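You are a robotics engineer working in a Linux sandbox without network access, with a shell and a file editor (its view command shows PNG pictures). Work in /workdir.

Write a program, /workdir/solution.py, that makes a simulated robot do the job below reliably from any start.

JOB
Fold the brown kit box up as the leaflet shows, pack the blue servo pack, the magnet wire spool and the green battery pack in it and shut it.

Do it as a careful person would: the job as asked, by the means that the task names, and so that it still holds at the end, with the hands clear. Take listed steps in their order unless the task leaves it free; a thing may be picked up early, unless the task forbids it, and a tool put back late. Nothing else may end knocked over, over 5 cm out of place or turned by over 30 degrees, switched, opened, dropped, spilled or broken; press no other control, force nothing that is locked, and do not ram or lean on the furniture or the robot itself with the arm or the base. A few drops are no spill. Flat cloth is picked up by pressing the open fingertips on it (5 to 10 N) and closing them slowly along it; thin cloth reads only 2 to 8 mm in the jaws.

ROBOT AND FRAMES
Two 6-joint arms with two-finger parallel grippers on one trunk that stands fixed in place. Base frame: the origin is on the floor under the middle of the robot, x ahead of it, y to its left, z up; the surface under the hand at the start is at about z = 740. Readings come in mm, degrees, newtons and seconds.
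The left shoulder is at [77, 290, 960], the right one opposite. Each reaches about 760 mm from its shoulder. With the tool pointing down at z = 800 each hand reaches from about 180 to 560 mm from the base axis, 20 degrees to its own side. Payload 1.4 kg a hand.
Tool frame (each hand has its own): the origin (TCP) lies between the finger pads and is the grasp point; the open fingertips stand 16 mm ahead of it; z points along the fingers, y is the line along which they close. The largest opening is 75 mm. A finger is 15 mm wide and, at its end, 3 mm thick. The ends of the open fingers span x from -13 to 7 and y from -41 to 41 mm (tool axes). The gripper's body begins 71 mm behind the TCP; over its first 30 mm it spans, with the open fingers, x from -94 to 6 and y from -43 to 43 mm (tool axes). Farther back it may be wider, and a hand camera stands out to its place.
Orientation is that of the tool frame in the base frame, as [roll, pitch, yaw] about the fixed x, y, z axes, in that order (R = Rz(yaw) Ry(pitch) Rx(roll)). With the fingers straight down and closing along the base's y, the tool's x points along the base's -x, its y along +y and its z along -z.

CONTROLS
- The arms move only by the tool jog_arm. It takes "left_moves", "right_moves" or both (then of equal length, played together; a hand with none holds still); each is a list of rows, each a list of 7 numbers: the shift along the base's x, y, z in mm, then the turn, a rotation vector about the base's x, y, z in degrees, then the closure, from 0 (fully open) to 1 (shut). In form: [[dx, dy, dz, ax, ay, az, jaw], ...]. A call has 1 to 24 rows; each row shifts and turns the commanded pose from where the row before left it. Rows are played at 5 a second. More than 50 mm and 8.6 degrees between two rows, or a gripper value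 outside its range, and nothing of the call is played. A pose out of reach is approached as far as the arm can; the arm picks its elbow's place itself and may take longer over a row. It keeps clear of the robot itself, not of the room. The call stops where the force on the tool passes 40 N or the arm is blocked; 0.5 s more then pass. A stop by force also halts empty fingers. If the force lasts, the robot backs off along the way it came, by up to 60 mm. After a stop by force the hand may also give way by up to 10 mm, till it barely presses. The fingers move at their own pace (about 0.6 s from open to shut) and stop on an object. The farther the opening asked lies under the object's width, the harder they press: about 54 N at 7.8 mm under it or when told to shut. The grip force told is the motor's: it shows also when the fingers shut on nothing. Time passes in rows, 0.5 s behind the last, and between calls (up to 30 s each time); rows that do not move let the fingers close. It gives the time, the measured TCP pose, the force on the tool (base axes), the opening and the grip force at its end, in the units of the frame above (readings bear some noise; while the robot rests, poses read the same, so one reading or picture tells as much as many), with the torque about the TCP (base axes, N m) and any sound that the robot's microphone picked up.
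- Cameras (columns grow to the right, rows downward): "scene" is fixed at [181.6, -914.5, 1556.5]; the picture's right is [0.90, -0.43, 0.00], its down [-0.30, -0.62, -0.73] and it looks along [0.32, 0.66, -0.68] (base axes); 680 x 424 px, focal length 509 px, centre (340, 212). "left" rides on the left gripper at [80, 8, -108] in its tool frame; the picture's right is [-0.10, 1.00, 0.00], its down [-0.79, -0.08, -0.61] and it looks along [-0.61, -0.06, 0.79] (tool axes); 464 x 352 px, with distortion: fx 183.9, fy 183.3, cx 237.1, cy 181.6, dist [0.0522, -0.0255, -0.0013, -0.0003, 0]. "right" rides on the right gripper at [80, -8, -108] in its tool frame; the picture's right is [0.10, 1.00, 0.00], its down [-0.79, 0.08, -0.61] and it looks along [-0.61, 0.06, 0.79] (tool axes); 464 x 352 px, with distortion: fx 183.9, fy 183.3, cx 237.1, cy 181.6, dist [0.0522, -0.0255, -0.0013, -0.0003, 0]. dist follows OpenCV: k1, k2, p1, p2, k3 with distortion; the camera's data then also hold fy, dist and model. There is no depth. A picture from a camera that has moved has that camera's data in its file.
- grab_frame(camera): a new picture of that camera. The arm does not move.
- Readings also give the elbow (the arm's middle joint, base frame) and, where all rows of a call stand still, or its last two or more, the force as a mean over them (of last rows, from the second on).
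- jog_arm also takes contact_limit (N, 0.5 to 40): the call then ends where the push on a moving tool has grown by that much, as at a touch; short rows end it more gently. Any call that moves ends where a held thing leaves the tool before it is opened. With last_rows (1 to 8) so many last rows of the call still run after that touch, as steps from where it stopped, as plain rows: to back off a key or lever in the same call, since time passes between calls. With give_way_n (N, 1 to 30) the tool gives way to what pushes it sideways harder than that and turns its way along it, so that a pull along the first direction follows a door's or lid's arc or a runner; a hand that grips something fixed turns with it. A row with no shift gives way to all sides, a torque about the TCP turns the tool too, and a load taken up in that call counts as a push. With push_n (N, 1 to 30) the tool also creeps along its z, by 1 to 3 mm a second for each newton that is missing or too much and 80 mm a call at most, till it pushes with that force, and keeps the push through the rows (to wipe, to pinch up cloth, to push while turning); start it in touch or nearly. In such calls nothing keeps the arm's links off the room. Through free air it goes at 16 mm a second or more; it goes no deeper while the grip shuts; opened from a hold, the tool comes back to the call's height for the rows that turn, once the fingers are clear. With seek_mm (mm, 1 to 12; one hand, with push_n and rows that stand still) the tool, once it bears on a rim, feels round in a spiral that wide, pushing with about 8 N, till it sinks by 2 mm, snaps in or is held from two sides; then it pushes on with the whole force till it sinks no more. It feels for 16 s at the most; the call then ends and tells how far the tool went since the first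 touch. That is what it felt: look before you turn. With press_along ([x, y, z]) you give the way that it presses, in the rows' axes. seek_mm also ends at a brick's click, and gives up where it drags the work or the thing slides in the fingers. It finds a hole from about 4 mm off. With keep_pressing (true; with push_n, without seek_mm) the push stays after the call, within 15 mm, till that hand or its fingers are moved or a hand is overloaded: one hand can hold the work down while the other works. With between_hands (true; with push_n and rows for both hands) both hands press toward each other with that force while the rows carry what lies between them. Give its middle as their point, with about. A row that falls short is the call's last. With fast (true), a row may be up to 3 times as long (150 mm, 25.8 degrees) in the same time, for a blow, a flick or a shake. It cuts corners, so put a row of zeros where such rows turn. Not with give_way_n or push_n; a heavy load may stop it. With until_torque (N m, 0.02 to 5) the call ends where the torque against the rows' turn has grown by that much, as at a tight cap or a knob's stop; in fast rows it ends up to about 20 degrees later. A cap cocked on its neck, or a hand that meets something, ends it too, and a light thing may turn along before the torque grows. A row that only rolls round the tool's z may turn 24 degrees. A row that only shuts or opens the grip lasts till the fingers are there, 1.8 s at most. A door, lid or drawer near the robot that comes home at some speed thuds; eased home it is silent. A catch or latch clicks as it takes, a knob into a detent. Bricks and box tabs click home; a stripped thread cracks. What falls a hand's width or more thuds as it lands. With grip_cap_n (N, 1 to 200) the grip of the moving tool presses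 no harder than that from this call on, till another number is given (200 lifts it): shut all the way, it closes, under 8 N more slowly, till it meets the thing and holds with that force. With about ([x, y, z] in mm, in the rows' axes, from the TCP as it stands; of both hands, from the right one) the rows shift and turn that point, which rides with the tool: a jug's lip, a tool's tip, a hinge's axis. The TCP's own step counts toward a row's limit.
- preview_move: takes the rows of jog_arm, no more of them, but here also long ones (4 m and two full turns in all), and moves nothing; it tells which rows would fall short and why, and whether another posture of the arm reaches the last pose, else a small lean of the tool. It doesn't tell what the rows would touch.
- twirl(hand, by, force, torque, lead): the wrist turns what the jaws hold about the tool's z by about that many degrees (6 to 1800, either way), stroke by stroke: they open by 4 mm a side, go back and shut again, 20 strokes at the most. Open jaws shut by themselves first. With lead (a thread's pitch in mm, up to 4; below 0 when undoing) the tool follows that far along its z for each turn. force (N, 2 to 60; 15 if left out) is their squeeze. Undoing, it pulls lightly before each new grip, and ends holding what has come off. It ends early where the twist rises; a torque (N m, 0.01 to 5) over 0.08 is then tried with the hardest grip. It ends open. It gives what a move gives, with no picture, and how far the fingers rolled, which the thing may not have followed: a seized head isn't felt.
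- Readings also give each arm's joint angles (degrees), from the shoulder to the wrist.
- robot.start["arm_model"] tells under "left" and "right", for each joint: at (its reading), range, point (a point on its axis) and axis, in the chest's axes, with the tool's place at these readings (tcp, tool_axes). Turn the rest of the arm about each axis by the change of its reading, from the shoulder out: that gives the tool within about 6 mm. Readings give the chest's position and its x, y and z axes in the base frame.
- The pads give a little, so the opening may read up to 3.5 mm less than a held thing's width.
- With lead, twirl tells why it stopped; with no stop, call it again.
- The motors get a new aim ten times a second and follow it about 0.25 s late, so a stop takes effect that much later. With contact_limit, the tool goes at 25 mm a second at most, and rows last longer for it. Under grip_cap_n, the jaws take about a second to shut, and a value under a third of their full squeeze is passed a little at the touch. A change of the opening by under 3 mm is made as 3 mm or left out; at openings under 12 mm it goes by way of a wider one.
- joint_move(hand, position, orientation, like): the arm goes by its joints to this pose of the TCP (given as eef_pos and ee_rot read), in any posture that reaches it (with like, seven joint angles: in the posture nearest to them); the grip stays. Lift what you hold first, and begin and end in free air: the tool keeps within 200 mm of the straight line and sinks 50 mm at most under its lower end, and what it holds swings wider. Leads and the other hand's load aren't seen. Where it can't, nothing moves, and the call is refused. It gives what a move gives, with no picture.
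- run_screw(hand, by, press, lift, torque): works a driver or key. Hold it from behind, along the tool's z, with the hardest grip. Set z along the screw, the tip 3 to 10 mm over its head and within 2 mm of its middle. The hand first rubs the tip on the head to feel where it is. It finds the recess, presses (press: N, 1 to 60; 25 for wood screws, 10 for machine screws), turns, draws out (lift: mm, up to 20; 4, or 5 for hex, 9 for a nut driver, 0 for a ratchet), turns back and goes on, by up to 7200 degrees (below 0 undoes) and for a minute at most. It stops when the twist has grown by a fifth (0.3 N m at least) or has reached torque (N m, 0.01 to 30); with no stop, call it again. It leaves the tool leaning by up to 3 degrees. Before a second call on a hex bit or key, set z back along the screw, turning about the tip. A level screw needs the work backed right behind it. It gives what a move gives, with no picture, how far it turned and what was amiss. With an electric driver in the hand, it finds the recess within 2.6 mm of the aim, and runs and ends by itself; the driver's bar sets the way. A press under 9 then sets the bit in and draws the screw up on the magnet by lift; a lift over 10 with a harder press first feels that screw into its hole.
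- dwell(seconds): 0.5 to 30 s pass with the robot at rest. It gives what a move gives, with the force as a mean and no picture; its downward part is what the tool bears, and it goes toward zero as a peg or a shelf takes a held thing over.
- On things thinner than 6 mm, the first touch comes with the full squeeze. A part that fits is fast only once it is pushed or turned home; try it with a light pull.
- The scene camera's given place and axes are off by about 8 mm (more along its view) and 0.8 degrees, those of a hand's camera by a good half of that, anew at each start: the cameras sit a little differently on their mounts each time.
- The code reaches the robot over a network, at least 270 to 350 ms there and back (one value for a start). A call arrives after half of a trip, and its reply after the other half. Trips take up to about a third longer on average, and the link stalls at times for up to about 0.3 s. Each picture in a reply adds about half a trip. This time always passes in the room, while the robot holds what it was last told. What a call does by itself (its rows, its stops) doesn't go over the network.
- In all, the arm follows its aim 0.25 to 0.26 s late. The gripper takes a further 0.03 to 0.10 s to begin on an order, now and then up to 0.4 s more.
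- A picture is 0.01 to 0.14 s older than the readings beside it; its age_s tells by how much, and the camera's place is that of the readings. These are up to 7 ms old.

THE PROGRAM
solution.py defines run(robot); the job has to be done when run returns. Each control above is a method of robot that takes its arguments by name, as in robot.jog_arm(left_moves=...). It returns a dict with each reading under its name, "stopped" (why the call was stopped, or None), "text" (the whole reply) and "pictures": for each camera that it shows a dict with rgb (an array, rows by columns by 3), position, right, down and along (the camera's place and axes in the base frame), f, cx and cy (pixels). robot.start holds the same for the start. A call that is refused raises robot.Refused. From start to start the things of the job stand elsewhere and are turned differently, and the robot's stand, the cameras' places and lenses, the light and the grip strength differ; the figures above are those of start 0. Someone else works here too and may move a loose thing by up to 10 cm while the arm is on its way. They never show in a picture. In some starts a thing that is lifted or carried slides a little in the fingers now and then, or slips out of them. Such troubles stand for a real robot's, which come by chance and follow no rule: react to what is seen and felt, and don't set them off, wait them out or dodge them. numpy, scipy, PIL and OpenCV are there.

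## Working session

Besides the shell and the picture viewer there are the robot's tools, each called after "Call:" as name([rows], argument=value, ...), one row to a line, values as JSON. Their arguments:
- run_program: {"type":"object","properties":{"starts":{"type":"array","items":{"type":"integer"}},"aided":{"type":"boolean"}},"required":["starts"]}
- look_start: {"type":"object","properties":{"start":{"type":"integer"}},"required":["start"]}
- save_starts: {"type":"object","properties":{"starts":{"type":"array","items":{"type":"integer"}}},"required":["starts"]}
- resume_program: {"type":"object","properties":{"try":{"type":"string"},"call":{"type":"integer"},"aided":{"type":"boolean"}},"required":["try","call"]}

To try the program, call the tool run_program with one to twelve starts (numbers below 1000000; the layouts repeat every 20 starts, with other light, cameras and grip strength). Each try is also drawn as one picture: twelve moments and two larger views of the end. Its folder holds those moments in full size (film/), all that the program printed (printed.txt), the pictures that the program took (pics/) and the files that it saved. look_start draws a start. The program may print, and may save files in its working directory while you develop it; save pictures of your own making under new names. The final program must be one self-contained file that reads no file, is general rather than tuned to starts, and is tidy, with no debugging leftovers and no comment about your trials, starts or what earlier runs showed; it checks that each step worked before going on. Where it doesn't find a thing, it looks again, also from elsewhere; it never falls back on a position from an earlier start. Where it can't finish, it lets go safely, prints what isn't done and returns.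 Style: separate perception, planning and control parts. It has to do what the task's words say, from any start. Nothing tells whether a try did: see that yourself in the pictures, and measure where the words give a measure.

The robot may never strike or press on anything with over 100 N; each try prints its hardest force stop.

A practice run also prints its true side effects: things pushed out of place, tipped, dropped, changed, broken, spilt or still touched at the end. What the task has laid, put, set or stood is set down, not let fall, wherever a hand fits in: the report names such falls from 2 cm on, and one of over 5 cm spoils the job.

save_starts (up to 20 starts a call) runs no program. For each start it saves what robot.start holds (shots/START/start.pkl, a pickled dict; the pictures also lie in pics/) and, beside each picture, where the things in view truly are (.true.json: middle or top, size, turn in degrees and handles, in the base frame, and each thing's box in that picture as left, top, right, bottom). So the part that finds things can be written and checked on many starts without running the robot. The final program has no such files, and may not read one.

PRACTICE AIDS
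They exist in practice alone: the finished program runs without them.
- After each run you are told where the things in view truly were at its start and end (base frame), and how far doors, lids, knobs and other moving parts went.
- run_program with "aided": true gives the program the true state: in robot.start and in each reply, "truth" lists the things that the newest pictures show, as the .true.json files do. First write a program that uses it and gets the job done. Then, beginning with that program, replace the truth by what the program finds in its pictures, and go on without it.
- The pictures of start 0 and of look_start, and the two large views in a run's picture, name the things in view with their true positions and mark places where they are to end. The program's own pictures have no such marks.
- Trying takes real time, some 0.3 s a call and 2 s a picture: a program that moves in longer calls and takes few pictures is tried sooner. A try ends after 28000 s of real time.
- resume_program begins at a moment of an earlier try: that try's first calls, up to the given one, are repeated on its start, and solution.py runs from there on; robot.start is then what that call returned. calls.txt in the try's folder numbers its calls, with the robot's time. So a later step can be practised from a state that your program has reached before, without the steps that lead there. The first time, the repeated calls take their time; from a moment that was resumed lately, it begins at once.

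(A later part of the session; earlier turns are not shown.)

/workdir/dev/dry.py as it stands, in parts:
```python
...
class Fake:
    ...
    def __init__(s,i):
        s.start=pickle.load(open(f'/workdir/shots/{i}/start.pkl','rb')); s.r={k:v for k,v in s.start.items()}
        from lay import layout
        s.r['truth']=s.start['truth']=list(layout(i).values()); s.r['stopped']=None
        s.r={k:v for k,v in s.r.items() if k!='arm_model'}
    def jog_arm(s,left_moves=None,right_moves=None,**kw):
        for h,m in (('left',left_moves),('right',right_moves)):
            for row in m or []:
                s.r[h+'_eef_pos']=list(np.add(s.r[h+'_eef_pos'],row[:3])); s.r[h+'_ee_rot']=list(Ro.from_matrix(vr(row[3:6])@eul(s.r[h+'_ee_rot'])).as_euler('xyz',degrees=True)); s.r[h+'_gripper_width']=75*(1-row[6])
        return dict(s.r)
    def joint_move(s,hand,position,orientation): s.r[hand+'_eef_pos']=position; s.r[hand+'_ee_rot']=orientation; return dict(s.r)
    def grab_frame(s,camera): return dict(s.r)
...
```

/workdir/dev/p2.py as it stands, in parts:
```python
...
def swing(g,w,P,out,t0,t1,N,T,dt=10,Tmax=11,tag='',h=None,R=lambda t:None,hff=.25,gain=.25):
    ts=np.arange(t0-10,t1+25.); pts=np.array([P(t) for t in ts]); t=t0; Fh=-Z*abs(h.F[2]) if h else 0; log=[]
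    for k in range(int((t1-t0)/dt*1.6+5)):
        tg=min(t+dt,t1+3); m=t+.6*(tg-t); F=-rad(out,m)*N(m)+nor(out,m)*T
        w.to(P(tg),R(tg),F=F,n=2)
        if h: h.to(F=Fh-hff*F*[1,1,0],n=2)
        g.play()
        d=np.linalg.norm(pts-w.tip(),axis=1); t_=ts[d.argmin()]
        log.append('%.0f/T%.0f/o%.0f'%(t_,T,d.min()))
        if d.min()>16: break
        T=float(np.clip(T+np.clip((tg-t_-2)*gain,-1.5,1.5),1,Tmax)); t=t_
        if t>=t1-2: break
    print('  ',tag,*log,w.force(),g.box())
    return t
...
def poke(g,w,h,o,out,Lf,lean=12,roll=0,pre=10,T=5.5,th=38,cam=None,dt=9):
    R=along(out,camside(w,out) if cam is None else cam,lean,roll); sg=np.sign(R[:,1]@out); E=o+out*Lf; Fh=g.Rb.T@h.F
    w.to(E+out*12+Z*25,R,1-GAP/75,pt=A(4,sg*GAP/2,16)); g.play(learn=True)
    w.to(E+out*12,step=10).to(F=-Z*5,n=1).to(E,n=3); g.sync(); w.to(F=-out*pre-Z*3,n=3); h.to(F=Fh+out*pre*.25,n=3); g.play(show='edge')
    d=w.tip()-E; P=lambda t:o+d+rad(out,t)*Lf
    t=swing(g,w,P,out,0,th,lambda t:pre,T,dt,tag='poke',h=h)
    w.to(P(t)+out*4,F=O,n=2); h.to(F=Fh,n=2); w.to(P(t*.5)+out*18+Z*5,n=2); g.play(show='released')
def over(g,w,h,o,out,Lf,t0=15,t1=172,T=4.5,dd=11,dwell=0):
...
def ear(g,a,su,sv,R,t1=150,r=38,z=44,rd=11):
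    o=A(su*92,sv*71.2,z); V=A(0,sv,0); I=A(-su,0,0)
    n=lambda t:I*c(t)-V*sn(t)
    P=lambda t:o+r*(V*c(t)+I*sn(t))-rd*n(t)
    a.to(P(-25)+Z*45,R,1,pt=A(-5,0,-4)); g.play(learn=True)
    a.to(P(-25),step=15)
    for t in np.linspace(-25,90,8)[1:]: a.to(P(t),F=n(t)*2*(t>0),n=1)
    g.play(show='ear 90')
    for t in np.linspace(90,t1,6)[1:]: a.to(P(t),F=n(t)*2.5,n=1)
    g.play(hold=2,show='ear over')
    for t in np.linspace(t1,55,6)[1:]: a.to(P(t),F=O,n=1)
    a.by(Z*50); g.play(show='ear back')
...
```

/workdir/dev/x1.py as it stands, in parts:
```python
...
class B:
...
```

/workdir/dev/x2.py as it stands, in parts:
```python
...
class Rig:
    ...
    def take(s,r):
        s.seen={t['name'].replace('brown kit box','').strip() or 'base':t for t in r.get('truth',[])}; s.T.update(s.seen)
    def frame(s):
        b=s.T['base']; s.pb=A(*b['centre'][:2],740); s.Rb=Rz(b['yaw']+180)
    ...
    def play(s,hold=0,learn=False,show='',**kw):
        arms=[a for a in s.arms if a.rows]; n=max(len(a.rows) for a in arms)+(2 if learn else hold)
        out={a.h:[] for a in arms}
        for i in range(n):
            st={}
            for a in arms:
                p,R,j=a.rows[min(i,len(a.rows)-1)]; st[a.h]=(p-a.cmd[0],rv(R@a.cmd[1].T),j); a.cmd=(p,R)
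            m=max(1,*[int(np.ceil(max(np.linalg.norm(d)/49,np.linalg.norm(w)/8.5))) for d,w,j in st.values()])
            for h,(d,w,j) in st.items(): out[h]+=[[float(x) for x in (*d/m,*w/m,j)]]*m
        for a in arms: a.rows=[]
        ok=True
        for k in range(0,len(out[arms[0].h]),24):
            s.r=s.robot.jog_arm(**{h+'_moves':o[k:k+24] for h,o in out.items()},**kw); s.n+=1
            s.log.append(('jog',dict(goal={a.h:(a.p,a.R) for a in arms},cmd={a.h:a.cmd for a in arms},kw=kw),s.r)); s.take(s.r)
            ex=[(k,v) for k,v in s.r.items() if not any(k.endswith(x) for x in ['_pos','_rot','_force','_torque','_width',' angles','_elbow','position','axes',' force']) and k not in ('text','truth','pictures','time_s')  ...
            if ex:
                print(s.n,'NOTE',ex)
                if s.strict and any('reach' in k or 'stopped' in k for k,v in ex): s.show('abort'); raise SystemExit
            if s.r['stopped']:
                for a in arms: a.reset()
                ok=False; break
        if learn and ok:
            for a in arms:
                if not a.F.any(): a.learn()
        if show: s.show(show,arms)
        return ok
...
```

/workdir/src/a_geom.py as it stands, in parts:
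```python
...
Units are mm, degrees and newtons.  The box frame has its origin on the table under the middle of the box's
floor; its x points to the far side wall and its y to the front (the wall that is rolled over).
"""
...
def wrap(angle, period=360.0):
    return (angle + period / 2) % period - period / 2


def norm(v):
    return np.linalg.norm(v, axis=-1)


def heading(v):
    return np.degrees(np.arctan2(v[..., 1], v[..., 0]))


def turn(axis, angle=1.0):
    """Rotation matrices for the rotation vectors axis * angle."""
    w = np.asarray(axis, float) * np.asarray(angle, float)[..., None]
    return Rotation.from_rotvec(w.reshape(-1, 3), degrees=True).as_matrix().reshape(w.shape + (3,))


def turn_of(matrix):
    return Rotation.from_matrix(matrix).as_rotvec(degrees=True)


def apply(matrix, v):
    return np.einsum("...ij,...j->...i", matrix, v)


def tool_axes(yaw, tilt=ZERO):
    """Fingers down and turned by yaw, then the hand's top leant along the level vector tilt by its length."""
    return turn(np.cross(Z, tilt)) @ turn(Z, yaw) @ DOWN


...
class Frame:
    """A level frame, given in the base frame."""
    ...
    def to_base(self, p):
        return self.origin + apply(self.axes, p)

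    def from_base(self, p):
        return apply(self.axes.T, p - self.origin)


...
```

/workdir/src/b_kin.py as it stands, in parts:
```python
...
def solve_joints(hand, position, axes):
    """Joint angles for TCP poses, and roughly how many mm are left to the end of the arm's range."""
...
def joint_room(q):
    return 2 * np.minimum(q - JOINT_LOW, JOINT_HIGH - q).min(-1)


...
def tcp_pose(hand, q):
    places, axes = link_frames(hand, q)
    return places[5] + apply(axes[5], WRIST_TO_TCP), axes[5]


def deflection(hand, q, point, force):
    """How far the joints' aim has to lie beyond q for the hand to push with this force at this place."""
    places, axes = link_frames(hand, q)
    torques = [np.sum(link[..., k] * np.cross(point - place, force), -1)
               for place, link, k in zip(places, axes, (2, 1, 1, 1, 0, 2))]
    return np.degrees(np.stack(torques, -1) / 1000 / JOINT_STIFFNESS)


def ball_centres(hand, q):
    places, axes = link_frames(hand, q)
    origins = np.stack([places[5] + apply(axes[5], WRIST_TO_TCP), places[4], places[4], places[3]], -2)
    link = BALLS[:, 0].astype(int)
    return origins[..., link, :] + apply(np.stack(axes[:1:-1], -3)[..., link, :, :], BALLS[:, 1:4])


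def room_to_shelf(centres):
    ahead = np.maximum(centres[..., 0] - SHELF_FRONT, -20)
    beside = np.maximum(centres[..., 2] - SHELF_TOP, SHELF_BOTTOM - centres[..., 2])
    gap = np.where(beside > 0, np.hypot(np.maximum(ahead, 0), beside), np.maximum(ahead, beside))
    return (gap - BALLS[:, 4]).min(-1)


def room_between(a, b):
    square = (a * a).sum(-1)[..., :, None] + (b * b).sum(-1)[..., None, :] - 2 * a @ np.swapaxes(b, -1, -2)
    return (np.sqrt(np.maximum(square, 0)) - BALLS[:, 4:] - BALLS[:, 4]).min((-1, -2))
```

```bash
cd /workdir/src && cat > e_plan.py <<'E'

# =====================================================================================================
# Planning: where and how the hands stand for a step
# =====================================================================================================

FINGERTIP = vec(4, 0, 16)
POKE_GAP = 48.0        # jaw opening while one finger works a flap
POKE_FORCE = 11.5      # pressure on a flap's edge that lets the fingertip lift it by friction
HOLD_FORCE = 24.0
EDGE_OVERLAP = 11.0    # how far the fingertip lies below a flap's edge while it folds the flap


@dataclass(frozen=True)
class Crease:
    """A crease that is folded from the flat.  spot is its middle, out points along the flap."""
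    panel: str
    spot: np.ndarray
    out: np.ndarray
    length: float
    half_span: float
    hold_range: tuple
    overfold: float

    @property
    def along(self):
        return np.cross(Z, self.out)

    def radial(self, angle):
        return self.out * cos(angle) + Z * sin(angle)

    def normal(self, angle):
        return Z * cos(angle) - self.out * sin(angle)

    def edge(self, angle):
        """The flap's outer edge, on its lower face."""
        return self.spot + self.radial(angle) * self.length + (Z - self.normal(angle)) * CARD / 2

    def pushing_place(self, angle):
        return self.edge(angle) - self.radial(max(angle, 102)) * EDGE_OVERLAP


@dataclass
class Stance:
    """One hand's part in a step, in the box frame."""
    hand: str
    place: np.ndarray
    axes: np.ndarray
    room: float = 0.0


def finger_point(axes, direction, gap):
    """The tip (tool frame) of the finger that stands on this side of the hand."""
    side = np.sign(np.sum(axes[..., 1] * direction, -1))
    return FINGERTIP + side[..., None] * Y * gap / 2


def hand_outline(gap):
    """Points on the wedge-shaped fingers and the camera, in the tool frame, leaving out the very tips."""
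    points = [(7 - share * 1.15 * h, side * width * (gap / 2 + 3 + 0.36 * h), 16 - h)
              for h in (14, 28, 48, 75) for share in (0, 0.5, 1) for side in (-1, 1) for width in (1, 0.4)]
    return vec(*points, (112, -22, -108), (112, 22, -108), (70, 0, -95))


def room_to_blocks(points, blocks):
    """Clearance of point clouds from the table and from blocks (x0, x1, y0, y1, top) that stand on it."""
    room = points[..., 2].min(-1) + 12
    for x0, x1, y0, y1, top in blocks:
        beyond = np.stack([np.maximum(x0 - points[..., 0], points[..., 0] - x1),
                           np.maximum(y0 - points[..., 1], points[..., 1] - y1), points[..., 2] - top], -1)
        gap = norm(np.maximum(beyond, 0)) + np.minimum(beyond.max(-1), 0)
        room = np.minimum(room, 2 * gap.min(-1) + 12)
    return room


def assess(hand, frame, place, axes, point=FINGERTIP, force=ZERO, gap=0.0, blocks=()):
    """The room left when a hand's point pushes at a place (box frame), and the balls that outline its aim."""
    tcp = place - apply(axes, point)
    q, room = solve_joints(hand, frame.to_base(tcp), frame.axes @ axes)
    aim = q + deflection(hand, q, frame.to_base(place), apply(frame.axes, force))
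    balls = ball_centres(hand, aim)
    outline = tcp[..., None, :] + apply(axes[..., None, :, :], hand_outline(gap))
    rooms = [room + 10, joint_room(aim), room_to_shelf(balls), room_to_shelf(ball_centres(hand, q)),
             room_to_blocks(outline, blocks)]
    return np.min(rooms, 0), balls


def search(rate, low, high, count=260, rounds=5):
    """The best values within bounds, by repeated sampling; rate gives (room, cost) for a stack of values."""
    random = np.random.default_rng(0)
    low, high = vec(*low), vec(*high)
    values = random.uniform(low, high, (2 * count, len(low)))
    for _ in range(rounds):
        room, cost = rate(*values.T)
        merit = np.minimum(room, AMPLE_ROOM) - cost
        order = np.argsort(-merit)[:count // 10]
        best = values[order]
        values = np.vstack([best, np.clip(best[random.integers(len(best) // 2, size=count)]
                                          + random.normal(size=(count, len(low))) * 0.6 * best.std(0), low, high)])
    return best[0], room[order[0]], merit[order[0]]


AMPLE_ROOM = 24.0


def other_hand(hand):
    return "left" if hand == "right" else "right"


def level(x, y):
    return np.stack([x, y, 0 * x], -1)


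def plan_fold(frame, crease, blocks=(), hands=("left", "right")):
    """Stances of the hand that folds a flap and of the hand that holds the card down in line with it."""
    c = crease

    def stances(facing, slide, lean, roll, twist, back, off_line, hold_yaw, hold_lean, hold_roll):
        axes = tool_axes(facing + twist, lean[..., None] * c.out + roll[..., None] * c.along)
        hold_axes = tool_axes(hold_yaw, hold_roll[..., None] * c.along - hold_lean[..., None] * c.out)
        hold = c.spot - back[..., None] * c.out + (slide + off_line)[..., None] * c.along + CARD * Z
        return slide[..., None] * c.along, axes, hold, hold_axes

    def rate(hand, facing, *values):
        shift, axes, hold, hold_axes = stances(facing, *values)
        room, holder = assess(other_hand(hand), frame, hold, hold_axes, FINGERTIP, 2 * c.out - HOLD_FORCE * Z, 0, blocks)
        room = np.minimum(room, 4 * (c.half_span + 14 - np.abs((hold - c.spot) @ c.along)))
        for place, force in [(c.edge(0) + 12 * c.out + 20 * Z, ZERO), (c.edge(0) + 12 * c.out, -5 * Z),
                             (c.edge(10), 6 * c.normal(10) - POKE_FORCE * c.radial(10)),
                             (c.edge(38), 8 * c.normal(38) - POKE_FORCE * c.radial(38)),
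                             (c.pushing_place(110), 7 * c.normal(110)),
                             (c.pushing_place(c.overfold), 7 * c.normal(c.overfold))]:
            left, balls = assess(hand, frame, place + shift, axes, finger_point(axes, c.out, POKE_GAP), force,
                                 POKE_GAP, blocks)
            room = np.min([room, left, room_between(balls, holder)], 0)
        slide, lean, roll, twist, back, off_line, _, hold_lean, hold_roll = values
        cost = ((slide / c.half_span) ** 2 + ((lean - 12) / 3) ** 2 + (roll / 14) ** 2 + (twist / 6) ** 2
                + (off_line / 12) ** 2 + (hold_lean ** 2 + hold_roll ** 2) / 22 ** 2
                + 3 * ((back - c.hold_range[0]) / np.ptp(c.hold_range)) ** 2)
        return room, cost

    options = []
    for hand in hands:
        for facing in heading(c.along) + vec(0, 180):
            if abs(wrap(facing + frame.yaw - heading(frame.to_base(c.spot) - SHOULDER[hand]))) > 115:
                continue
            low = [-c.half_span, 10, -28, -12, c.hold_range[0], -28, -150, -5, -30]
            high = [c.half_span, 18, 28, 12, c.hold_range[1], 28, 150, 34, 30]
            values, room, merit = search(lambda *v: rate(hand, facing, *v), low, high)
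            shift, axes, hold, hold_axes = stances(facing, *map(np.asarray, values))
            options.append((merit, Stance(hand, shift, axes, room), Stance(other_hand(hand), hold, hold_axes, room), values))
    return max(options, key=lambda option: option[0])

E
cat > c_box.py <<'E'

# =====================================================================================================
# The box
# =====================================================================================================

CARD = 2.7

E
cd /workdir && cat > t.py <<'E'
import sys,time
for f in 'a_geom b_kin c_box e_plan'.split(): exec(open(f'src/{f}.py').read())
np.set_printoptions(precision=0,suppress=True,linewidth=200)
C={'far':(Crease('',vec(84,0,0),X,49.5,50,(80,122),139),[]),
   'near':(Crease('',vec(-84,0,0),-X,49.5,50,(80,122),139),[(86,130,-130,130,48)]),
   'fwing':(Crease('',vec(79.5,-208,0),X,41.5,22,(80,115),172),[(-90,90,-80,80,55)]),
   'nwing':(Crease('',vec(-79.5,-208,0),-X,41.5,22,(80,115),172),[(-90,90,-80,80,55),(76,110,-256,-128,42)]),
   'flap':(Crease('',vec(0,-262.7,0),-Y,40,45,(50,85),172),[(-90,90,-80,80,55)])}
k=sys.argv[1].split(',')
for n in k:
  c,bl=C[n]
  for yaw in eval(sys.argv[2]):
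    for y in (-20,50,120):
        o=[]
        for x in (310,345,380,415):
            m,w,h,v=plan_fold(Frame(vec(x,y,740),yaw),c,bl); o.append('%s%3.0f/%3.0f'%(w.hand[0],w.room,m))
        print(n,yaw,'y%4d'%y,*o,v,flush=True)
E
(time python t.py far,near "(0,-20,20)" > /tmp/a.txt) & python t.py fwing,nwing,flap "(0,20)" > /tmp/b.txt; wait; cat /tmp/a.txt /tmp/b.txt
```

```text
far 0 y -20 r 20/ 14 l 22/ 15 r 21/ 15 r  9/ -3 [ -49.   10.  -28.   10.  106.   -4. -110.   29.   13.]
far 0 y  50 r 21/ 13 l 21/ 17 l 22/ 16 l 13/  2 [ 26.  10.  28. -12. 105.  -5. -63.  16. -12.]
far 0 y 120 l 21/ 14 l 21/ 19 l 21/ 19 l 18/ 13 [  2.  10.  22.   6.  96.  -6. -37.  -0. -25.]
far -20 y -20 r 22/ 17 r 21/ 16 r 22/ 18 r 23/ 16 [ -47.   11.  -19.    5.  103.   -6. -121.   24.   15.]
far -20 y  50 r 21/ 16 r 21/ 16 r 21/ 15 r 21/ 14 [ -46.   14.  -25.   -1.  109.   -0. -108.   25.   10.]
far -20 y 120 l 22/ 18 l 20/ 16 r 21/ 15 r 21/ 10 [ -50.   11.  -28.    6.  114.   -1. -132.   28.   11.]
far 20 y -20 r 20/ 16 l 22/ 16 l 22/ 16 l 23/ 16 [ 44.  10.  19.  -2. 119.   1. 123.  22.  -7.]
far 20 y  50 l 21/ 16 l 23/ 19 l 22/ 18 l 21/ 17 [ 42.  10.  17.  -3. 101.   2. -80.  11. -21.]
far 20 y 120 l 21/ 17 l 23/ 20 l 24/ 20 l 22/ 18 [  3.  12.  21.  -1. 104.   2. 146.  21. -11.]
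near 0 y -20 l-27/-27 l-14/-17 l 15/ 10 r 22/ 16 [ 25.  13.  22.  -6.  89.  -5.  27.  -5. -26.]
near 0 y  50 r-27/-27 l-14/-17 r 14/  6 r 21/ 14 [ 13.  12.  21.  -1.  97. -17.  31.  -5. -29.]
near 0 y 120 r-27/-27 r-14/-16 l 14/ 10 l 22/ 17 [  3.  13. -24.   2.  95.   5. -34.  -5.  24.]
near -20 y -20 r-15/-20 r  6/  2 l 17/ 10 l 21/ 17 [  8.  13. -23.   1.  80.   8. -37.  -4.  26.]
near -20 y  50 r-20/-22 l  6/ -4 l 24/ 22 l 23/ 21 [ 12.  12.  -5.  -3.  99.  -2. -30.  -5.  19.]
near -20 y 120 l-10/-16 l 18/ 13 l 24/ 22 l 24/ 22 [  4.  11.  -1.  -1.  93.  10. -31.   8.  12.]
near 20 y -20 l-16/-19 l 11/  5 l 20/ 15 r 24/ 22 [ 41.  11.   1.   0. 102.  -4.  32.   4. -15.]
near 20 y  50 l-13/-19 l  8/  1 l 19/ 11 r 17/ 11 [ 30.  16.  18.   4. 101.   5. -23.  15. -19.]
near 20 y 120 l-11/-17 l  7/ -1 r 22/ 14 l 20/ 15 [ 32.  12. -24.   4.  86.   3. -87.   9.  27.]
fwing 0 y -20 r 24/ 22 r 24/ 22 r 23/ 21 r 16/ 11 [ 17.  10. -21.  -5.  84.   3.  14.  10.  25.]
fwing 0 y  50 r 23/ 21 r 24/ 21 r 23/ 21 r 20/ 16 [  7.  10. -17.  -6.  85.   2.  40.   7.  16.]
fwing 0 y 120 r 18/ 12 r 23/ 19 r 23/ 17 r 20/ 12 [  4.  10. -28.   7.  80.  -2.  49.  21.  19.]
fwing 20 y -20 r 19/ 16 r  8/  2 r-13/-21 r-37/-40 [  -7.   10.   12.    2.   92.    4. -150.    9.   20.]
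fwing 20 y  50 l 22/ 11 l  2/ -8 l-28/-38 r-56/-60 [ 1. 10. -5. 12. 87. -5. 34.  4.  4.]
fwing 20 y 120 l 22/ 16 l 22/ 13 l  5/ -7 l-27/-37 [ 22.  10.  28. -12.  95.  -1. -55.  -5. -19.]
nwing 0 y -20 l-27/-28 r -3/ -7 r 21/ 18 r 22/ 19 [   1.   12.    9.   -1.   88.  -10. -150.   -3.  -30.]
nwing 0 y  50 r-27/-27 l -2/ -6 r 21/ 18 r 22/ 15 [  9.  13.  17.   1.  86. -21.   6.   1. -28.]
nwing 0 y 120 l-27/-27 l -2/ -5 l 20/ 16 r 22/ 15 [ -3.  12.  22.   3.  80. -19.  30.  -3. -26.]
nwing 20 y -20 r 24/ 22 r 24/ 22 r 23/ 20 r 20/ 16 [-11.  10.   6.  -2.  89.  -4.  43.  -5. -30.]
nwing 20 y  50 r 23/ 21 r 24/ 22 r 24/ 22 r 24/ 21 [-15.  13.   0.  -0.  95.  -0.  13.  -5. -25.]
nwing 20 y 120 r 24/ 21 r 23/ 21 r 24/ 22 r 24/ 22 [-14.  13.  -1.  -1.  86.  -5.  15.   4. -18.]
flap 0 y -20 r 24/ 21 r 23/ 22 r 24/ 23 r 24/ 22 [ -36.   12.    0.    0.   59.   -5. -143.   20.  -11.]
flap 0 y  50 r 23/ 20 r 24/ 23 r 24/ 23 r 24/ 22 [  11.   13.    0.    0.   62.   -2. -150.   19.  -13.]
flap 0 y 120 r 22/ 19 r 22/ 20 r 24/ 21 r 24/ 22 [  -4.   12.   -0.    0.   56.    2. -150.   22.  -13.]
flap 20 y -20 r 24/ 22 r 23/ 21 r 23/ 20 r 22/ 19 [ -20.   11.   -1.   -2.   71.   -4. -150.   30.   -7.]
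flap 20 y  50 r 24/ 20 r 24/ 22 r 24/ 22 r 24/ 22 [  -4.   13.    0.    0.   56.    3. -150.   21.  -13.]
flap 20 y 120 r 23/ 21 r 23/ 20 r 23/ 22 r 23/ 21 [ -29.   12.    1.   -2.   59.   -4. -149.   24.  -13.]
real	0m41.383s
user	0m38.946s
sys	0m2.027s
```

```bash
cd /workdir/src && python - <<'E'
s=open('e_plan.py').read()
i=s.index('def plan_fold')
s=s[:i]+'''@dataclass
class Work:
    """What the working hand has to do: the places where it pushes, with the forces, and how it may stand."""
    touches: list
    out: np.ndarray          # the jaws close along this line, and the hand leans toward it
    lean: tuple              # least, best and most
    gap: float = 0.0
    finger: float = 0.0      # 1: the outer finger works, -1: the inner one, 0: both
    slide: float = 0.0       # how far the whole may be shifted sideways
    twist: float = 12.0
    roll: float = 28.0
    point: np.ndarray = None
    blocks: tuple = ()

    def tool_point(self, axes):
        return finger_point(axes, self.out * self.finger, self.gap) if self.point is None else self.point


@dataclass
class Hold:
    """Where the other hand may press the card down: on a line from the best place to the last usable one."""
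    best: np.ndarray
    last: np.ndarray
    half_span: float
    in_line: bool = True     # with shut jaws behind the push; else with two spread fingertips anywhere
    blocks: tuple = ()

    @property
    def gap(self):
        return 0.0 if self.in_line else 70.0


def plan_pair(frame, work, hold, hands=("left", "right")):
    """Stances for the hand that works and the hand that holds, with as much room around them as can be had."""
    along = np.cross(Z, work.out)

    def stances(facing, slide, lean, roll, twist, back, off_line, hold_yaw, hold_pitch, hold_roll):
        shift = (slide * work.slide)[..., None] * along
        axes = tool_axes(facing + twist, lean[..., None] * work.out + roll[..., None] * along)
        place = hold.best + back[..., None] * (hold.last - hold.best) + off_line[..., None] * along + CARD * Z
        tilt = apply(turn(Z, hold_yaw), level(hold_pitch, hold_roll * hold.in_line))
        return shift, axes, place + shift * hold.in_line, tool_axes(hold_yaw, tilt)

    def rate(hand, facing, *values):
        shift, axes, place, hold_axes = stances(facing, *values)
        room, holder = assess(other_hand(hand), frame, place, hold_axes, FINGERTIP, -HOLD_FORCE * Z, hold.gap, hold.blocks)
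        room = np.minimum(room, AMPLE_ROOM + 4 * (hold.half_span - np.abs((place - hold.best) @ along)))
        for spot, force in work.touches:
            left, balls = assess(hand, frame, spot + shift, axes, work.tool_point(axes), force, work.gap, work.blocks)
            room = np.min([room, left, room_between(balls, holder)], 0)
        slide, lean, roll, twist, back, off_line, _, hold_pitch, hold_roll = values
        cost = (slide ** 2 + ((lean - work.lean[1]) / 4) ** 2 + (roll / 13) ** 2 + (twist / work.twist) ** 2 * 3
                + (off_line / 12) ** 2 + (hold_pitch ** 2 + hold_roll ** 2) / 20 ** 2 + 4 * back ** 2)
        return room, cost

    options = []
    for hand in hands:
        for facing in heading(along) + vec(0, 180):
            if abs(wrap(facing + frame.yaw - heading(frame.to_base(work.touches[0][0]) - SHOULDER[hand]))) > 103 + work.twist:
                continue
            low = [-1, work.lean[0], -work.roll, -work.twist, 0, -28, -170, -30, -30]
            high = [1, work.lean[2], work.roll, work.twist, 1, 28, 170, 30, 30]
            values, room, merit = search(lambda *v: rate(hand, facing, *v), low, high)
            shift, axes, place, hold_axes = stances(facing, *map(np.asarray, values))
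            options.append((merit, Stance(hand, shift, axes, room), Stance(other_hand(hand), place, hold_axes, room)))
    return max(options, key=lambda option: option[0])[1:]


def fold_work(c, blocks=()):
    touches = [(c.edge(0) + 12 * c.out + 20 * Z, ZERO), (c.edge(0) + 12 * c.out, -4 * Z),
               (c.edge(10), 6 * c.normal(10) - POKE_FORCE * c.radial(10)),
               (c.edge(38), 8 * c.normal(38) - POKE_FORCE * c.radial(38))]
    touches += [(c.pushing_place(a), 7 * c.normal(a)) for a in (110, c.overfold) if c.overfold]
    return Work(touches, c.out, (10, 12, 18), POKE_GAP, 1, c.half_span, blocks=blocks)


def fold_hold(c, blocks=()):
    return Hold(c.spot - c.out * c.hold_range[0], c.spot - c.out * c.hold_range[1], c.half_span + 5, blocks=blocks)


@dataclass(frozen=True)
class Ear:
    """An ear of a standing side wall; side and end tell at which corner of the box."""
    panel: str
    side: int
    end: int

    def normal(self, angle):
        return -self.side * X * cos(angle) - self.end * Y * sin(angle)

    def pushing_place(self, angle):
        hinge = vec(self.side * 92, self.end * 71.2, 44)
        return hinge + 38 * self.normal(angle - 90) - 11 * self.normal(angle)


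EAR_POINT = vec(-5, 0, -4)   # the middle of the shut fingers at the height of an ear's top edge
EAR_OVERFOLD = 152.0


def ear_work(ear, blocks=()):
    touches = [(ear.pushing_place(-25) + 45 * Z, ZERO), (ear.pushing_place(-25), ZERO)]
    touches += [(ear.pushing_place(a), 2.5 * ear.normal(a)) for a in (60, EAR_OVERFOLD)]
    return Work(touches, X, (-10, 0, 10), twist=50, roll=12, point=EAR_POINT, blocks=blocks)


def ear_hold(ear, blocks=()):
    return Hold(vec(0, -140, 0), vec(0, -200, 0), 25, False, blocks) if ear.end > 0 else \\
        Hold(vec(0, 125, 0), vec(0, 140, 0), 25, False, blocks)


def plan_route(hand, start, goal, other, via):
    """Joint way points from start to goal that keep clear of the other arm's balls; None if there are none."""
    floor = min(tcp_pose(hand, q)[0][2] for q in (start, goal)) - 15
    best, best_room = None, -np.inf
    for points in [[start, goal]] + [[start, q, goal] for q in via]:
        q = np.vstack([np.linspace(a, b, 12)[1:-1] for a, b in zip(points, points[1:])])
        balls = ball_centres(hand, q)
        room = min(room_between(balls, other).min(), room_to_shelf(balls).min(),
                   2 * (tcp_pose(hand, q)[0][:, 2].min() - floor) + 10)
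        if room > best_room:
            best, best_room = points[1:], room
        if room > 12:
            break
    return best if best_room > -3 else None

'''
open('e_plan.py','w').write(s)
E
cat > f_ctrl.py <<'E'

# =====================================================================================================
# Control: soft arms that are steered by a place and a force
# =====================================================================================================

REST = {"left": (vec(290, 235, 905), tool_axes(-10)), "right": (vec(290, -235, 905), tool_axes(10))}
FULL_GAP = 75.0


class Stopped(Exception):
    """The robot ended a move early or could not follow it."""


class Arm:
    """Collects the rows of one arm.  Places, axes and forces are given in self.frame, the box frame as this
    arm's own camera last saw it.  The aim is set off from the goal by what friction and the force take."""

    def __init__(self, rig, hand):
        self.rig, self.hand = rig, hand
        self.frame = BASE
        self.point = FINGERTIP
        self.gap = FULL_GAP
        self.lag_up, self.lag_down = JOINT_FRICTION.copy(), -JOINT_FRICTION
        self.take_up()

    def take_up(self, command=None):
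        """Start anew from the measured pose."""
        self.position, self.axes = self.measured()
        self.command = command or (self.position, self.axes)
        self.q = solve_joints(self.hand, self.position, self.axes)[0]
        self.lag = solve_joints(self.hand, *self.command)[0] - self.q
        self.force, self.rows, self.unsure = ZERO, [], False

    def measured(self):
        reading = self.rig.reading
        axes = Rotation.from_euler("xyz", reading[self.hand + "_ee_rot"], degrees=True).as_matrix()
        return vec(*reading[self.hand + "_eef_pos"]), axes

    @property
    def tip(self):
        position, axes = self.measured()
        return self.frame.from_base(position + axes @ self.point)

    @property
    def goal(self):
        return self.frame.from_base(self.position + self.axes @ self.point)

    @property
    def width(self):
        return self.rig.reading[self.hand + "_gripper_width"]

    @property
    def felt(self):
        return self.frame.axes.T @ vec(*self.rig.reading[self.hand + "_contact_force"])

    def move(self, place=None, axes=None, force=None, gap=None, point=None, rows=None, step=25.0):
        """Take the working point straight to a place while the axes and the force change evenly."""
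        self.point = self.point if point is None else point
        self.gap = self.gap if gap is None else gap
        place0, axes0, force0 = self.position + self.axes @ self.point, self.axes, self.force
        way = ZERO if place is None else self.frame.to_base(place) - place0
        spin = ZERO if axes is None else turn_of(self.frame.axes @ axes @ axes0.T)
        more = ZERO if force is None else self.frame.axes @ force - force0
        rows = rows or int(np.ceil(max(norm(way) / step, norm(spin) / 6, norm(more) / 8, 1)))
        for share in np.arange(1, rows + 1) / rows:
            self.axes, self.force = turn(spin, share) @ axes0, force0 + more * share
            self.position = place0 + way * share - self.axes @ self.point
            self.add_row(solve_joints(self.hand, self.position, self.axes)[0])
        return self

    def shift(self, way, **options):
        return self.move(self.goal + way, **options)

    def glide(self, q):
        """Go to a posture by the joints."""
        start = self.q
        position, axes = tcp_pose(self.hand, q)
        rows = int(np.ceil(max(norm(position - self.position) / 34, np.abs(q - start).max() / 7.5, 1)))
        for share in np.arange(1, rows + 1) / rows:
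            self.add_row(start + (q - start) * share)
        self.position, self.axes = position, axes
        return self

    def wait(self, rows):
        return self.move(rows=rows)

    def add_row(self, q):
        self.lag = np.clip(self.lag + 6 * (q - self.q), self.lag_down, self.lag_up)
        self.q = q
        aim = q + self.lag + deflection(self.hand, q, self.position + self.axes @ self.point, self.force)
        self.rows.append((*tcp_pose(self.hand, aim), 1 - self.gap / FULL_GAP))

    def learn_friction(self):
        """After a free move, fit the allowance for friction and sag to where the joints came to rest."""
        lag = self.q + self.lag - solve_joints(self.hand, *self.measured())[0]
        up, down = self.lag >= self.lag_up - 1e-6, self.lag <= self.lag_down + 1e-6
        miss = np.clip(np.where(up, lag - self.lag_up, np.where(down, lag - self.lag_down, 0)), -1, 1)
        self.lag_down = self.lag_down + np.where(down, 0.7, 0.25) * miss
        self.lag_up = np.maximum(self.lag_up + np.where(up, 0.7, 0.25) * miss, self.lag_down + 0.2)


class Rig:
    """The two arms and their link to the robot."""

    def __init__(self, robot):
        self.robot, self.reading = robot, robot.start
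        self.arms = {hand: Arm(self, hand) for hand in SHOULDER}

    def __getitem__(self, hand):
        return self.arms[hand]

    def line_up(self):
        """Let the arm with fewer rows wait, so that the next rows of both begin together."""
        count = max(len(arm.rows) for arm in self.arms.values())
        for arm in self.arms.values():
            arm.rows += [arm.rows[-1] if arm.rows else (*arm.command, 1 - arm.gap / FULL_GAP)] * (count - len(arm.rows))

    def play(self, settle=False, **options):
        """Send the collected rows; with settle, the arms end at rest in free air."""
        arms = [arm for arm in self.arms.values() if arm.rows]
        moves = {arm.hand: [] for arm in arms}
        for k in range(max(len(arm.rows) for arm in arms) + 2 * settle):
            steps = {}
            for arm in arms:
                position, axes, closure = arm.rows[min(k, len(arm.rows) - 1)]
                steps[arm.hand] = position - arm.command[0], turn_of(axes @ arm.command[1].T), closure
                arm.command = position, axes
            parts = int(np.ceil(max(1, *[max(norm(way) / 49, norm(spin) / 8.5) for way, spin, _ in steps.values()])))
            for hand, (way, spin, closure) in steps.items():
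                moves[hand] += [[float(v) for v in (*way / parts, *spin / parts, closure)]] * parts
        for arm in arms:
            arm.rows = []
        for k in range(0, len(moves[arms[0].hand]), 24):
            self.reading = self.robot.jog_arm(**{hand + "_moves": rows[k:k + 24] for hand, rows in moves.items()}, **options)
            short = [arm for arm in arms if any(key.startswith(arm.hand + " hand out of reach") for key in self.reading)]
            if self.reading["stopped"]:
                for arm in arms:
                    arm.take_up()
                raise Stopped(self.reading["stopped"])
            for arm in short:
                arm.unsure = True
        for arm in arms:
            if settle and not arm.force.any() and not arm.unsure:
                arm.learn_friction()

    def pin_command(self, arm):
        """Make the robot's commanded pose known again; the arm has to be in free air."""
        position, axes = arm.measured()
        position = position + 5 * Z
        orientation = Rotation.from_matrix(axes).as_euler("xyz", degrees=True)
        self.reading = self.robot.joint_move(hand=arm.hand, position=position.tolist(), orientation=orientation.tolist())
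        arm.take_up((position, axes))

    def travel(self, arm, place, axes, point=FINGERTIP, gap=None):
        """Carry a hand through free air to a place in its frame, around the other arm."""
        if arm.unsure:
            self.pin_command(arm)
        arm.point, arm.gap = point, arm.gap if gap is None else gap
        goal, room = solve_joints(arm.hand, arm.frame.to_base(place - axes @ point), arm.frame.axes @ axes)
        other = self[other_hand(arm.hand)]
        balls = ball_centres(other.hand, solve_joints(other.hand, *other.command)[0])
        rest = solve_joints(arm.hand, *REST[arm.hand])[0]
        middle = (arm.q + goal) / 2
        via = [middle + vec(0, -10, 0, 10, 0, 0), (middle + rest) / 2, np.r_[(goal + rest)[:3] / 2, goal[3:]], rest]
        route = plan_route(arm.hand, arm.q, goal, balls, via)
        if room < -8 or route is None:
            raise Stopped("the %s hand finds no way to its place" % arm.hand)
        for q in route:
            arm.glide(q)
        self.play(settle=True)

    def rest(self, *arms):
        for arm in arms:
            position, axes = REST[arm.hand]
            self.travel(arm, arm.frame.from_base(position), arm.frame.axes.T @ axes, ZERO, FULL_GAP)

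E
cat > g_job.py <<'E'

# =====================================================================================================
# The steps of the job
# =====================================================================================================

FAR_SIDE = Crease("far side", vec(84, 0, 0), X, 49.5, 45, (75, 120), 140)
NEAR_SIDE = Crease("near side", vec(-84, 0, 0), -X, 49.5, 45, (75, 120), 140)
FAR_WING = Crease("far wing", vec(79.5, -208, 0), X, 41.5, 18, (70, 112), 172)
NEAR_WING = Crease("near wing", vec(-79.5, -208, 0), -X, 41.5, 18, (70, 112), 172)
FLAP = Crease("flap", vec(0, -262.7, 0), -Y, 40, 35, (45, 80), 172)
FRONT = Crease("front", vec(0, 74.5, 0), Y, 101.5, 10, (70, 105), 0)
EARS = [Ear("far front ear", 1, 1), Ear("near front ear", -1, 1), Ear("far back ear", 1, -1), Ear("near back ear", -1, -1)]
HOVER = 85.0


class Hands:
    """What the hands can do with the card."""

    def __init__(self, rig):
        self.rig = rig

    def press_down(self, stance, gap):
        arm = self.rig[stance.hand]
        self.rig.travel(arm, stance.place + HOVER * Z, stance.axes, gap=gap)
        arm.move(stance.place + 22 * Z).move(stance.place, step=10).move(force=-HOLD_FORCE * Z)
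        self.rig.play()
        return arm

    def withdraw(self, *arms):
        for arm in arms:
            arm.move(force=ZERO).shift(max(HOVER - arm.goal[2], 10) * Z)
            self.rig.play()

    def swing(self, arm, holder, path, normal, squeeze, start, end, push, stride, gain, most=11.0):
        """Follow path(angle) stride by stride, pushing along normal(angle) as hard as it takes to keep up and
        with squeeze(angle) besides.  Returns the angle reached before the finger lost the path, if it did."""
        angles = np.arange(start - 10, end + 25.0)
        places = np.array([path(a) for a in angles])
        angle = start
        log = []
        for _ in range(int(1.6 * (end - start) / stride + 5)):
            goal = min(angle + stride, end + 3)
            middle = 0.4 * angle + 0.6 * goal
            force = push * normal(middle) + squeeze(middle)
            arm.move(path(goal), force=force, rows=2)
            holder.move(force=-HOLD_FORCE * Z - 0.25 * force * vec(1, 1, 0), rows=2)
            self.rig.play()
            miss = norm(places - arm.tip)
            log.append('%.0f/T%.0f/o%.0f' % (angles[miss.argmin()], push, miss.min()))
            if miss.min() > 16:
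                break
            angle = angles[miss.argmin()]
            push = np.clip(push + np.clip((goal - angle - 2) * gain, -1.5, 1.5), 1, most)
            if angle >= end - 2:
                break
        DEV('swing', *log)
        return angle

    def lift_edge(self, arm, holder, c, shift, end=38, force=POKE_FORCE, push=3.5, stride=9):
        """Press a fingertip against a flat flap's edge and take the edge up by friction, till the crease sets."""
        edge = c.edge(0) + shift
        arm.move(edge + 12 * c.out + 20 * Z).move(edge + 10 * c.out, step=8).move(force=-4 * Z - 2 * c.out)
        arm.move(edge, rows=3).move(force=-8 * Z - 6 * c.out, rows=2).wait(1)
        self.rig.line_up()
        arm.move(force=-3 * Z - force * c.out, rows=2)
        holder.move(force=-HOLD_FORCE * Z + 0.25 * force * c.out, rows=2)
        self.rig.play()
        DEV('edge', arm, holder)
        hinge = arm.tip - c.out * c.length
        angle = self.swing(arm, holder, lambda a: hinge + c.radial(a) * c.length, c.normal,
                           lambda a: -force * c.radial(a), 0, end, push, stride, 0.25)
        arm.move(c.edge(angle) + shift, force=ZERO, rows=2).move(c.edge(angle / 2) + shift + 14 * c.out + 3 * Z, rows=2)
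        holder.move(force=-HOLD_FORCE * Z, rows=2)
        self.rig.play()
        DEV('released')
        return angle

    def overfold(self, arm, holder, c, shift, start, dwell=0):
        """Push a raised flap over, so far that it springs back to upright."""
        path = lambda a: c.pushing_place(a) + shift
        arm.move(c.edge(start) * vec(1, 1, 0) + shift + 14 * c.out + max(path(start)[2], 2) * Z).move(path(start), rows=2)
        angle = self.swing(arm, holder, path, c.normal, lambda a: -6 * max(0, 1 - a / 80) * c.radial(a),
                           start, c.overfold, 4.5, 18, 0.15)
        if dwell:
            arm.wait(5 * dwell); self.rig.play(); DEV('held')
        for a in np.linspace(angle, min(angle, 65), 7)[1:]:
            arm.move(path(a), force=ZERO, rows=1)
        holder.move(force=-HOLD_FORCE * Z, rows=3)
        self.rig.play()
        return angle

    def fold_ear(self, arm, ear):
        arm.move(ear.pushing_place(-25), step=15)
        for a in np.linspace(-25, EAR_OVERFOLD, 13)[1:]:
            arm.move(ear.pushing_place(a), force=ear.normal(a) * np.clip(a / 20, 0, 2.5), rows=1)
        arm.wait(2)
        self.rig.play()
        DEV('ear over', arm)
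        for a in np.linspace(EAR_OVERFOLD, 55, 6)[1:]:
            arm.move(ear.pushing_place(a), force=ZERO, rows=1)

E
cd /workdir && cat > dev/hook.py <<'E'
"""development wrapper: builds the program from src/, logs, and offers the truth"""
import sys,glob,pickle,time
exec(''.join(open(f).read() for f in sorted(glob.glob('/workdir/src/*.py'))))
np.set_printoptions(precision=1,suppress=True,linewidth=220)
NAMES={'':'base','left side':'fs','right side':'ns','left front ear':'ffe','right front ear':'nfe','left back ear':'fbe','right back ear':'nbe','front wall':'fw','wall top':'wt','inner wall':'iw','back wall':'bw','lid':'lid','lid flap':'flap','left lid wing':'fwing','right lid wing':'nwing','inside':'inside'}
class Spy:
    def __init__(s,robot,strict=True):
        s.robot=robot; s.start=robot.start; s.Refused=robot.Refused; s.T={}; s.log=[]; s.n=0; s.strict=strict; s.take('start',{},robot.start)
    def take(s,k,kw,r):
        s.seen={NAMES.get(t['name'].replace('brown kit box','').strip(),t['name']):t for t in r.get('truth',[])}; s.T.update(s.seen); s.log.append((k,kw,r)); s.time=r.get('time_s')
        ex=[(a,v) for a,v in r.items() if not any(a.endswith(x) for x in ['_pos','_rot','_force','_torque','_width',' angles','_elbow','position','axes',' force']) and a not in ('text','truth','pictures','time_s','arm_model','stopped') and v is not None and 'joints allow' not in a and 'so far' not in a]
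        if ex and k in('jog_arm','joint_move','dwell'): print(s.n,'NOTE',str(ex)[:330])
        return r
    def __getattr__(s,k):
        def f(**kw):
            s.n+=1; return s.take(k,kw,getattr(s.robot,k)(**kw))
        return f
    def state(s):
        b=s.T.get('base'); 
        return ('B(%.0f,%.0f,%.0f)%.0f/%.0f '%(*b['centre'],wrap(b['yaw']+180),b['tilt']) if b else '')+' '.join('%s=%.0f'%(k,t['now']) for k,t in s.seen.items() if 'now' in t and abs(t['now'])>0.9)
SPY=None
def DEV(*a):
    o=['%s g%s e%s F%s w%.0f'%(x.hand[0],x.goal,x.tip-x.goal,x.felt,x.width) if isinstance(x,Arm) else x for x in a]
    print(SPY.n,*o,SPY.state())
def wrapped(f):
    def run(robot):
        global SPY
        sys.stdout=open('out.txt','w',buffering=1); SPY=Spy(robot)
        try: f(SPY)
        except (Stopped,Failed) as e: print('ABORT',repr(e)[:300])
        finally:
            print('end',SPY.time); pickle.dump(SPY.log,open('log.pkl','wb'))
    return run
CORR={'left':vec(1,6,-1),'right':vec(1,1,-3)}
def true_frame(rig,cam='scene'):
    if cam: rig.robot.grab_frame(camera=cam)
    b=SPY.T['base']; f=Frame(vec(*b['centre'][:2],740),wrap(b['yaw']+180))
    for h in CORR: rig[h].frame=Frame(f.origin-CORR[h],f.yaw)
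    return f
def desc(*st):
    return ' | '.join('%s %s yaw%.0f tilt%s room%.0f'%(s.hand[0],s.place,heading(-s.axes[:,0]),np.degrees(np.arcsin(-s.axes[:2,2])),s.room) for s in st)
def t_fold(rig,c,blocks=(),dwell=0):
    H=Hands(rig); f=true_frame(rig,None); work=fold_work(c,blocks); hold=fold_hold(c,blocks); w,h=plan_pair(f,work,hold); print(c.panel,desc(w,h))
    holder=H.press_down(h,hold.gap); arm=rig[w.hand]
    rig.travel(arm,c.edge(0)+w.place+12*c.out+HOVER*Z,w.axes,work.tool_point(w.axes),work.gap); rig.robot.grab_frame(camera=arm.hand)
    for k in range(3):
        a=H.lift_edge(arm,holder,c,w.place)
        if a>24: break
    H.overfold(arm,holder,c,w.place,15,dwell); H.withdraw(arm); DEV('done'); rig.rest(arm); H.withdraw(holder); rig.rest(holder)
def t_ear(rig,e,blocks=()):
    H=Hands(rig); f=true_frame(rig,None); work=ear_work(e); hold=ear_hold(e,blocks); w,h=plan_pair(f,work,hold); print(e.panel,desc(w,h))
    holder=H.press_down(h,hold.gap); arm=rig[w.hand]
    rig.travel(arm,e.pushing_place(-25)+60*Z,w.axes,EAR_POINT,0); rig.robot.grab_frame(camera=arm.hand)
    H.fold_ear(arm,e); arm.shift(60*Z); rig.play(); DEV('done'); rig.rest(arm); H.withdraw(holder); rig.rest(holder)
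E
cat > solution.py <<'E'
exec(open('/workdir/dev/hook.py').read())
@wrapped
def run(robot):
    rig=Rig(robot)
    for a in rig.arms.values(): a.unsure=True
    rig.rest(rig['left'],rig['right']); true_frame(rig)
    t_fold(rig,FAR_SIDE,dwell=12)
    t_fold(rig,NEAR_SIDE,[(88,130,-130,130,48)])
    for e in EARS: t_ear(rig,e,[(-100,100,-85,85,55)])
    true_frame(rig); DEV('all')
E
python dev/dry.py; cat /tmp/dry/out.txt | grep -v -e swing -e edge -e released| cut -c1-200
```

```text
39 lines

far side l [ 0.  13.1  0. ] yaw-85 tilt[ 9.8 20.4] room22 | r [-11.   16.6   2.7] yaw161 tilt[-21.7  -2.9] room22
23 held B(370,62,741)1/0 
25 done B(370,62,741)1/0 
near side l [ 0.  -9.4  0. ] yaw-84 tilt[-11.3   9.9] room6 | r [ -8.  -18.6   2.7] yaw-27 tilt[ -4.6 -31.7] room6
45 done B(370,62,741)1/0 
far front ear l [-0. -0. -0.] yaw-86 tilt[ 0.7 -1. ] room28 | r [   0.  -142.2    2.7] yaw-57 tilt[ 0.6 -0.9] room28
53 ear over l g[64.4 42.8 44. ] e[12.9 -8.4  3.1] F[0.6 0.2 0.3] w0 B(370,62,741)1/0 
54 done B(370,62,741)1/0 
near front ear l [0. 0. 0.] yaw-88 tilt[0.1 3.3] room25 | r [   0.  -142.     2.7] yaw-51 tilt[-5.1  6.3] room25
62 ear over l g[-64.4  42.8  44. ] e[-9.4 -2.  -1.4] F[0.6 0.2 0.3] w0 B(370,62,741)1/0 
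63 done B(370,62,741)1/0 
far back ear r [0. 0. 0.] yaw-71 tilt[-0.4 -8.4] room26 | l [  0.  130.2   2.7] yaw73 tilt[2.7 9.1] room26
71 ear over r g[ 64.4 -42.8  44. ] e[13.1  6.5  5.9] F[-0.5  0.1 -1.4] w0 B(370,62,741)1/0 
72 done B(370,62,741)1/0 
near back ear r [0. 0. 0.] yaw84 tilt[-2.3 -2.4] room26 | l [  0.  133.6   2.7] yaw58 tilt[1.  1.7] room26
80 ear over r g[-64.4 -42.8  44. ] e[-10.9   4.   -1.8] F[-0.5  0.1 -1.4] w0 B(370,62,741)1/0 
81 done B(370,62,741)1/0 
85 all B(370,62,741)1/0 
end 0.0
```

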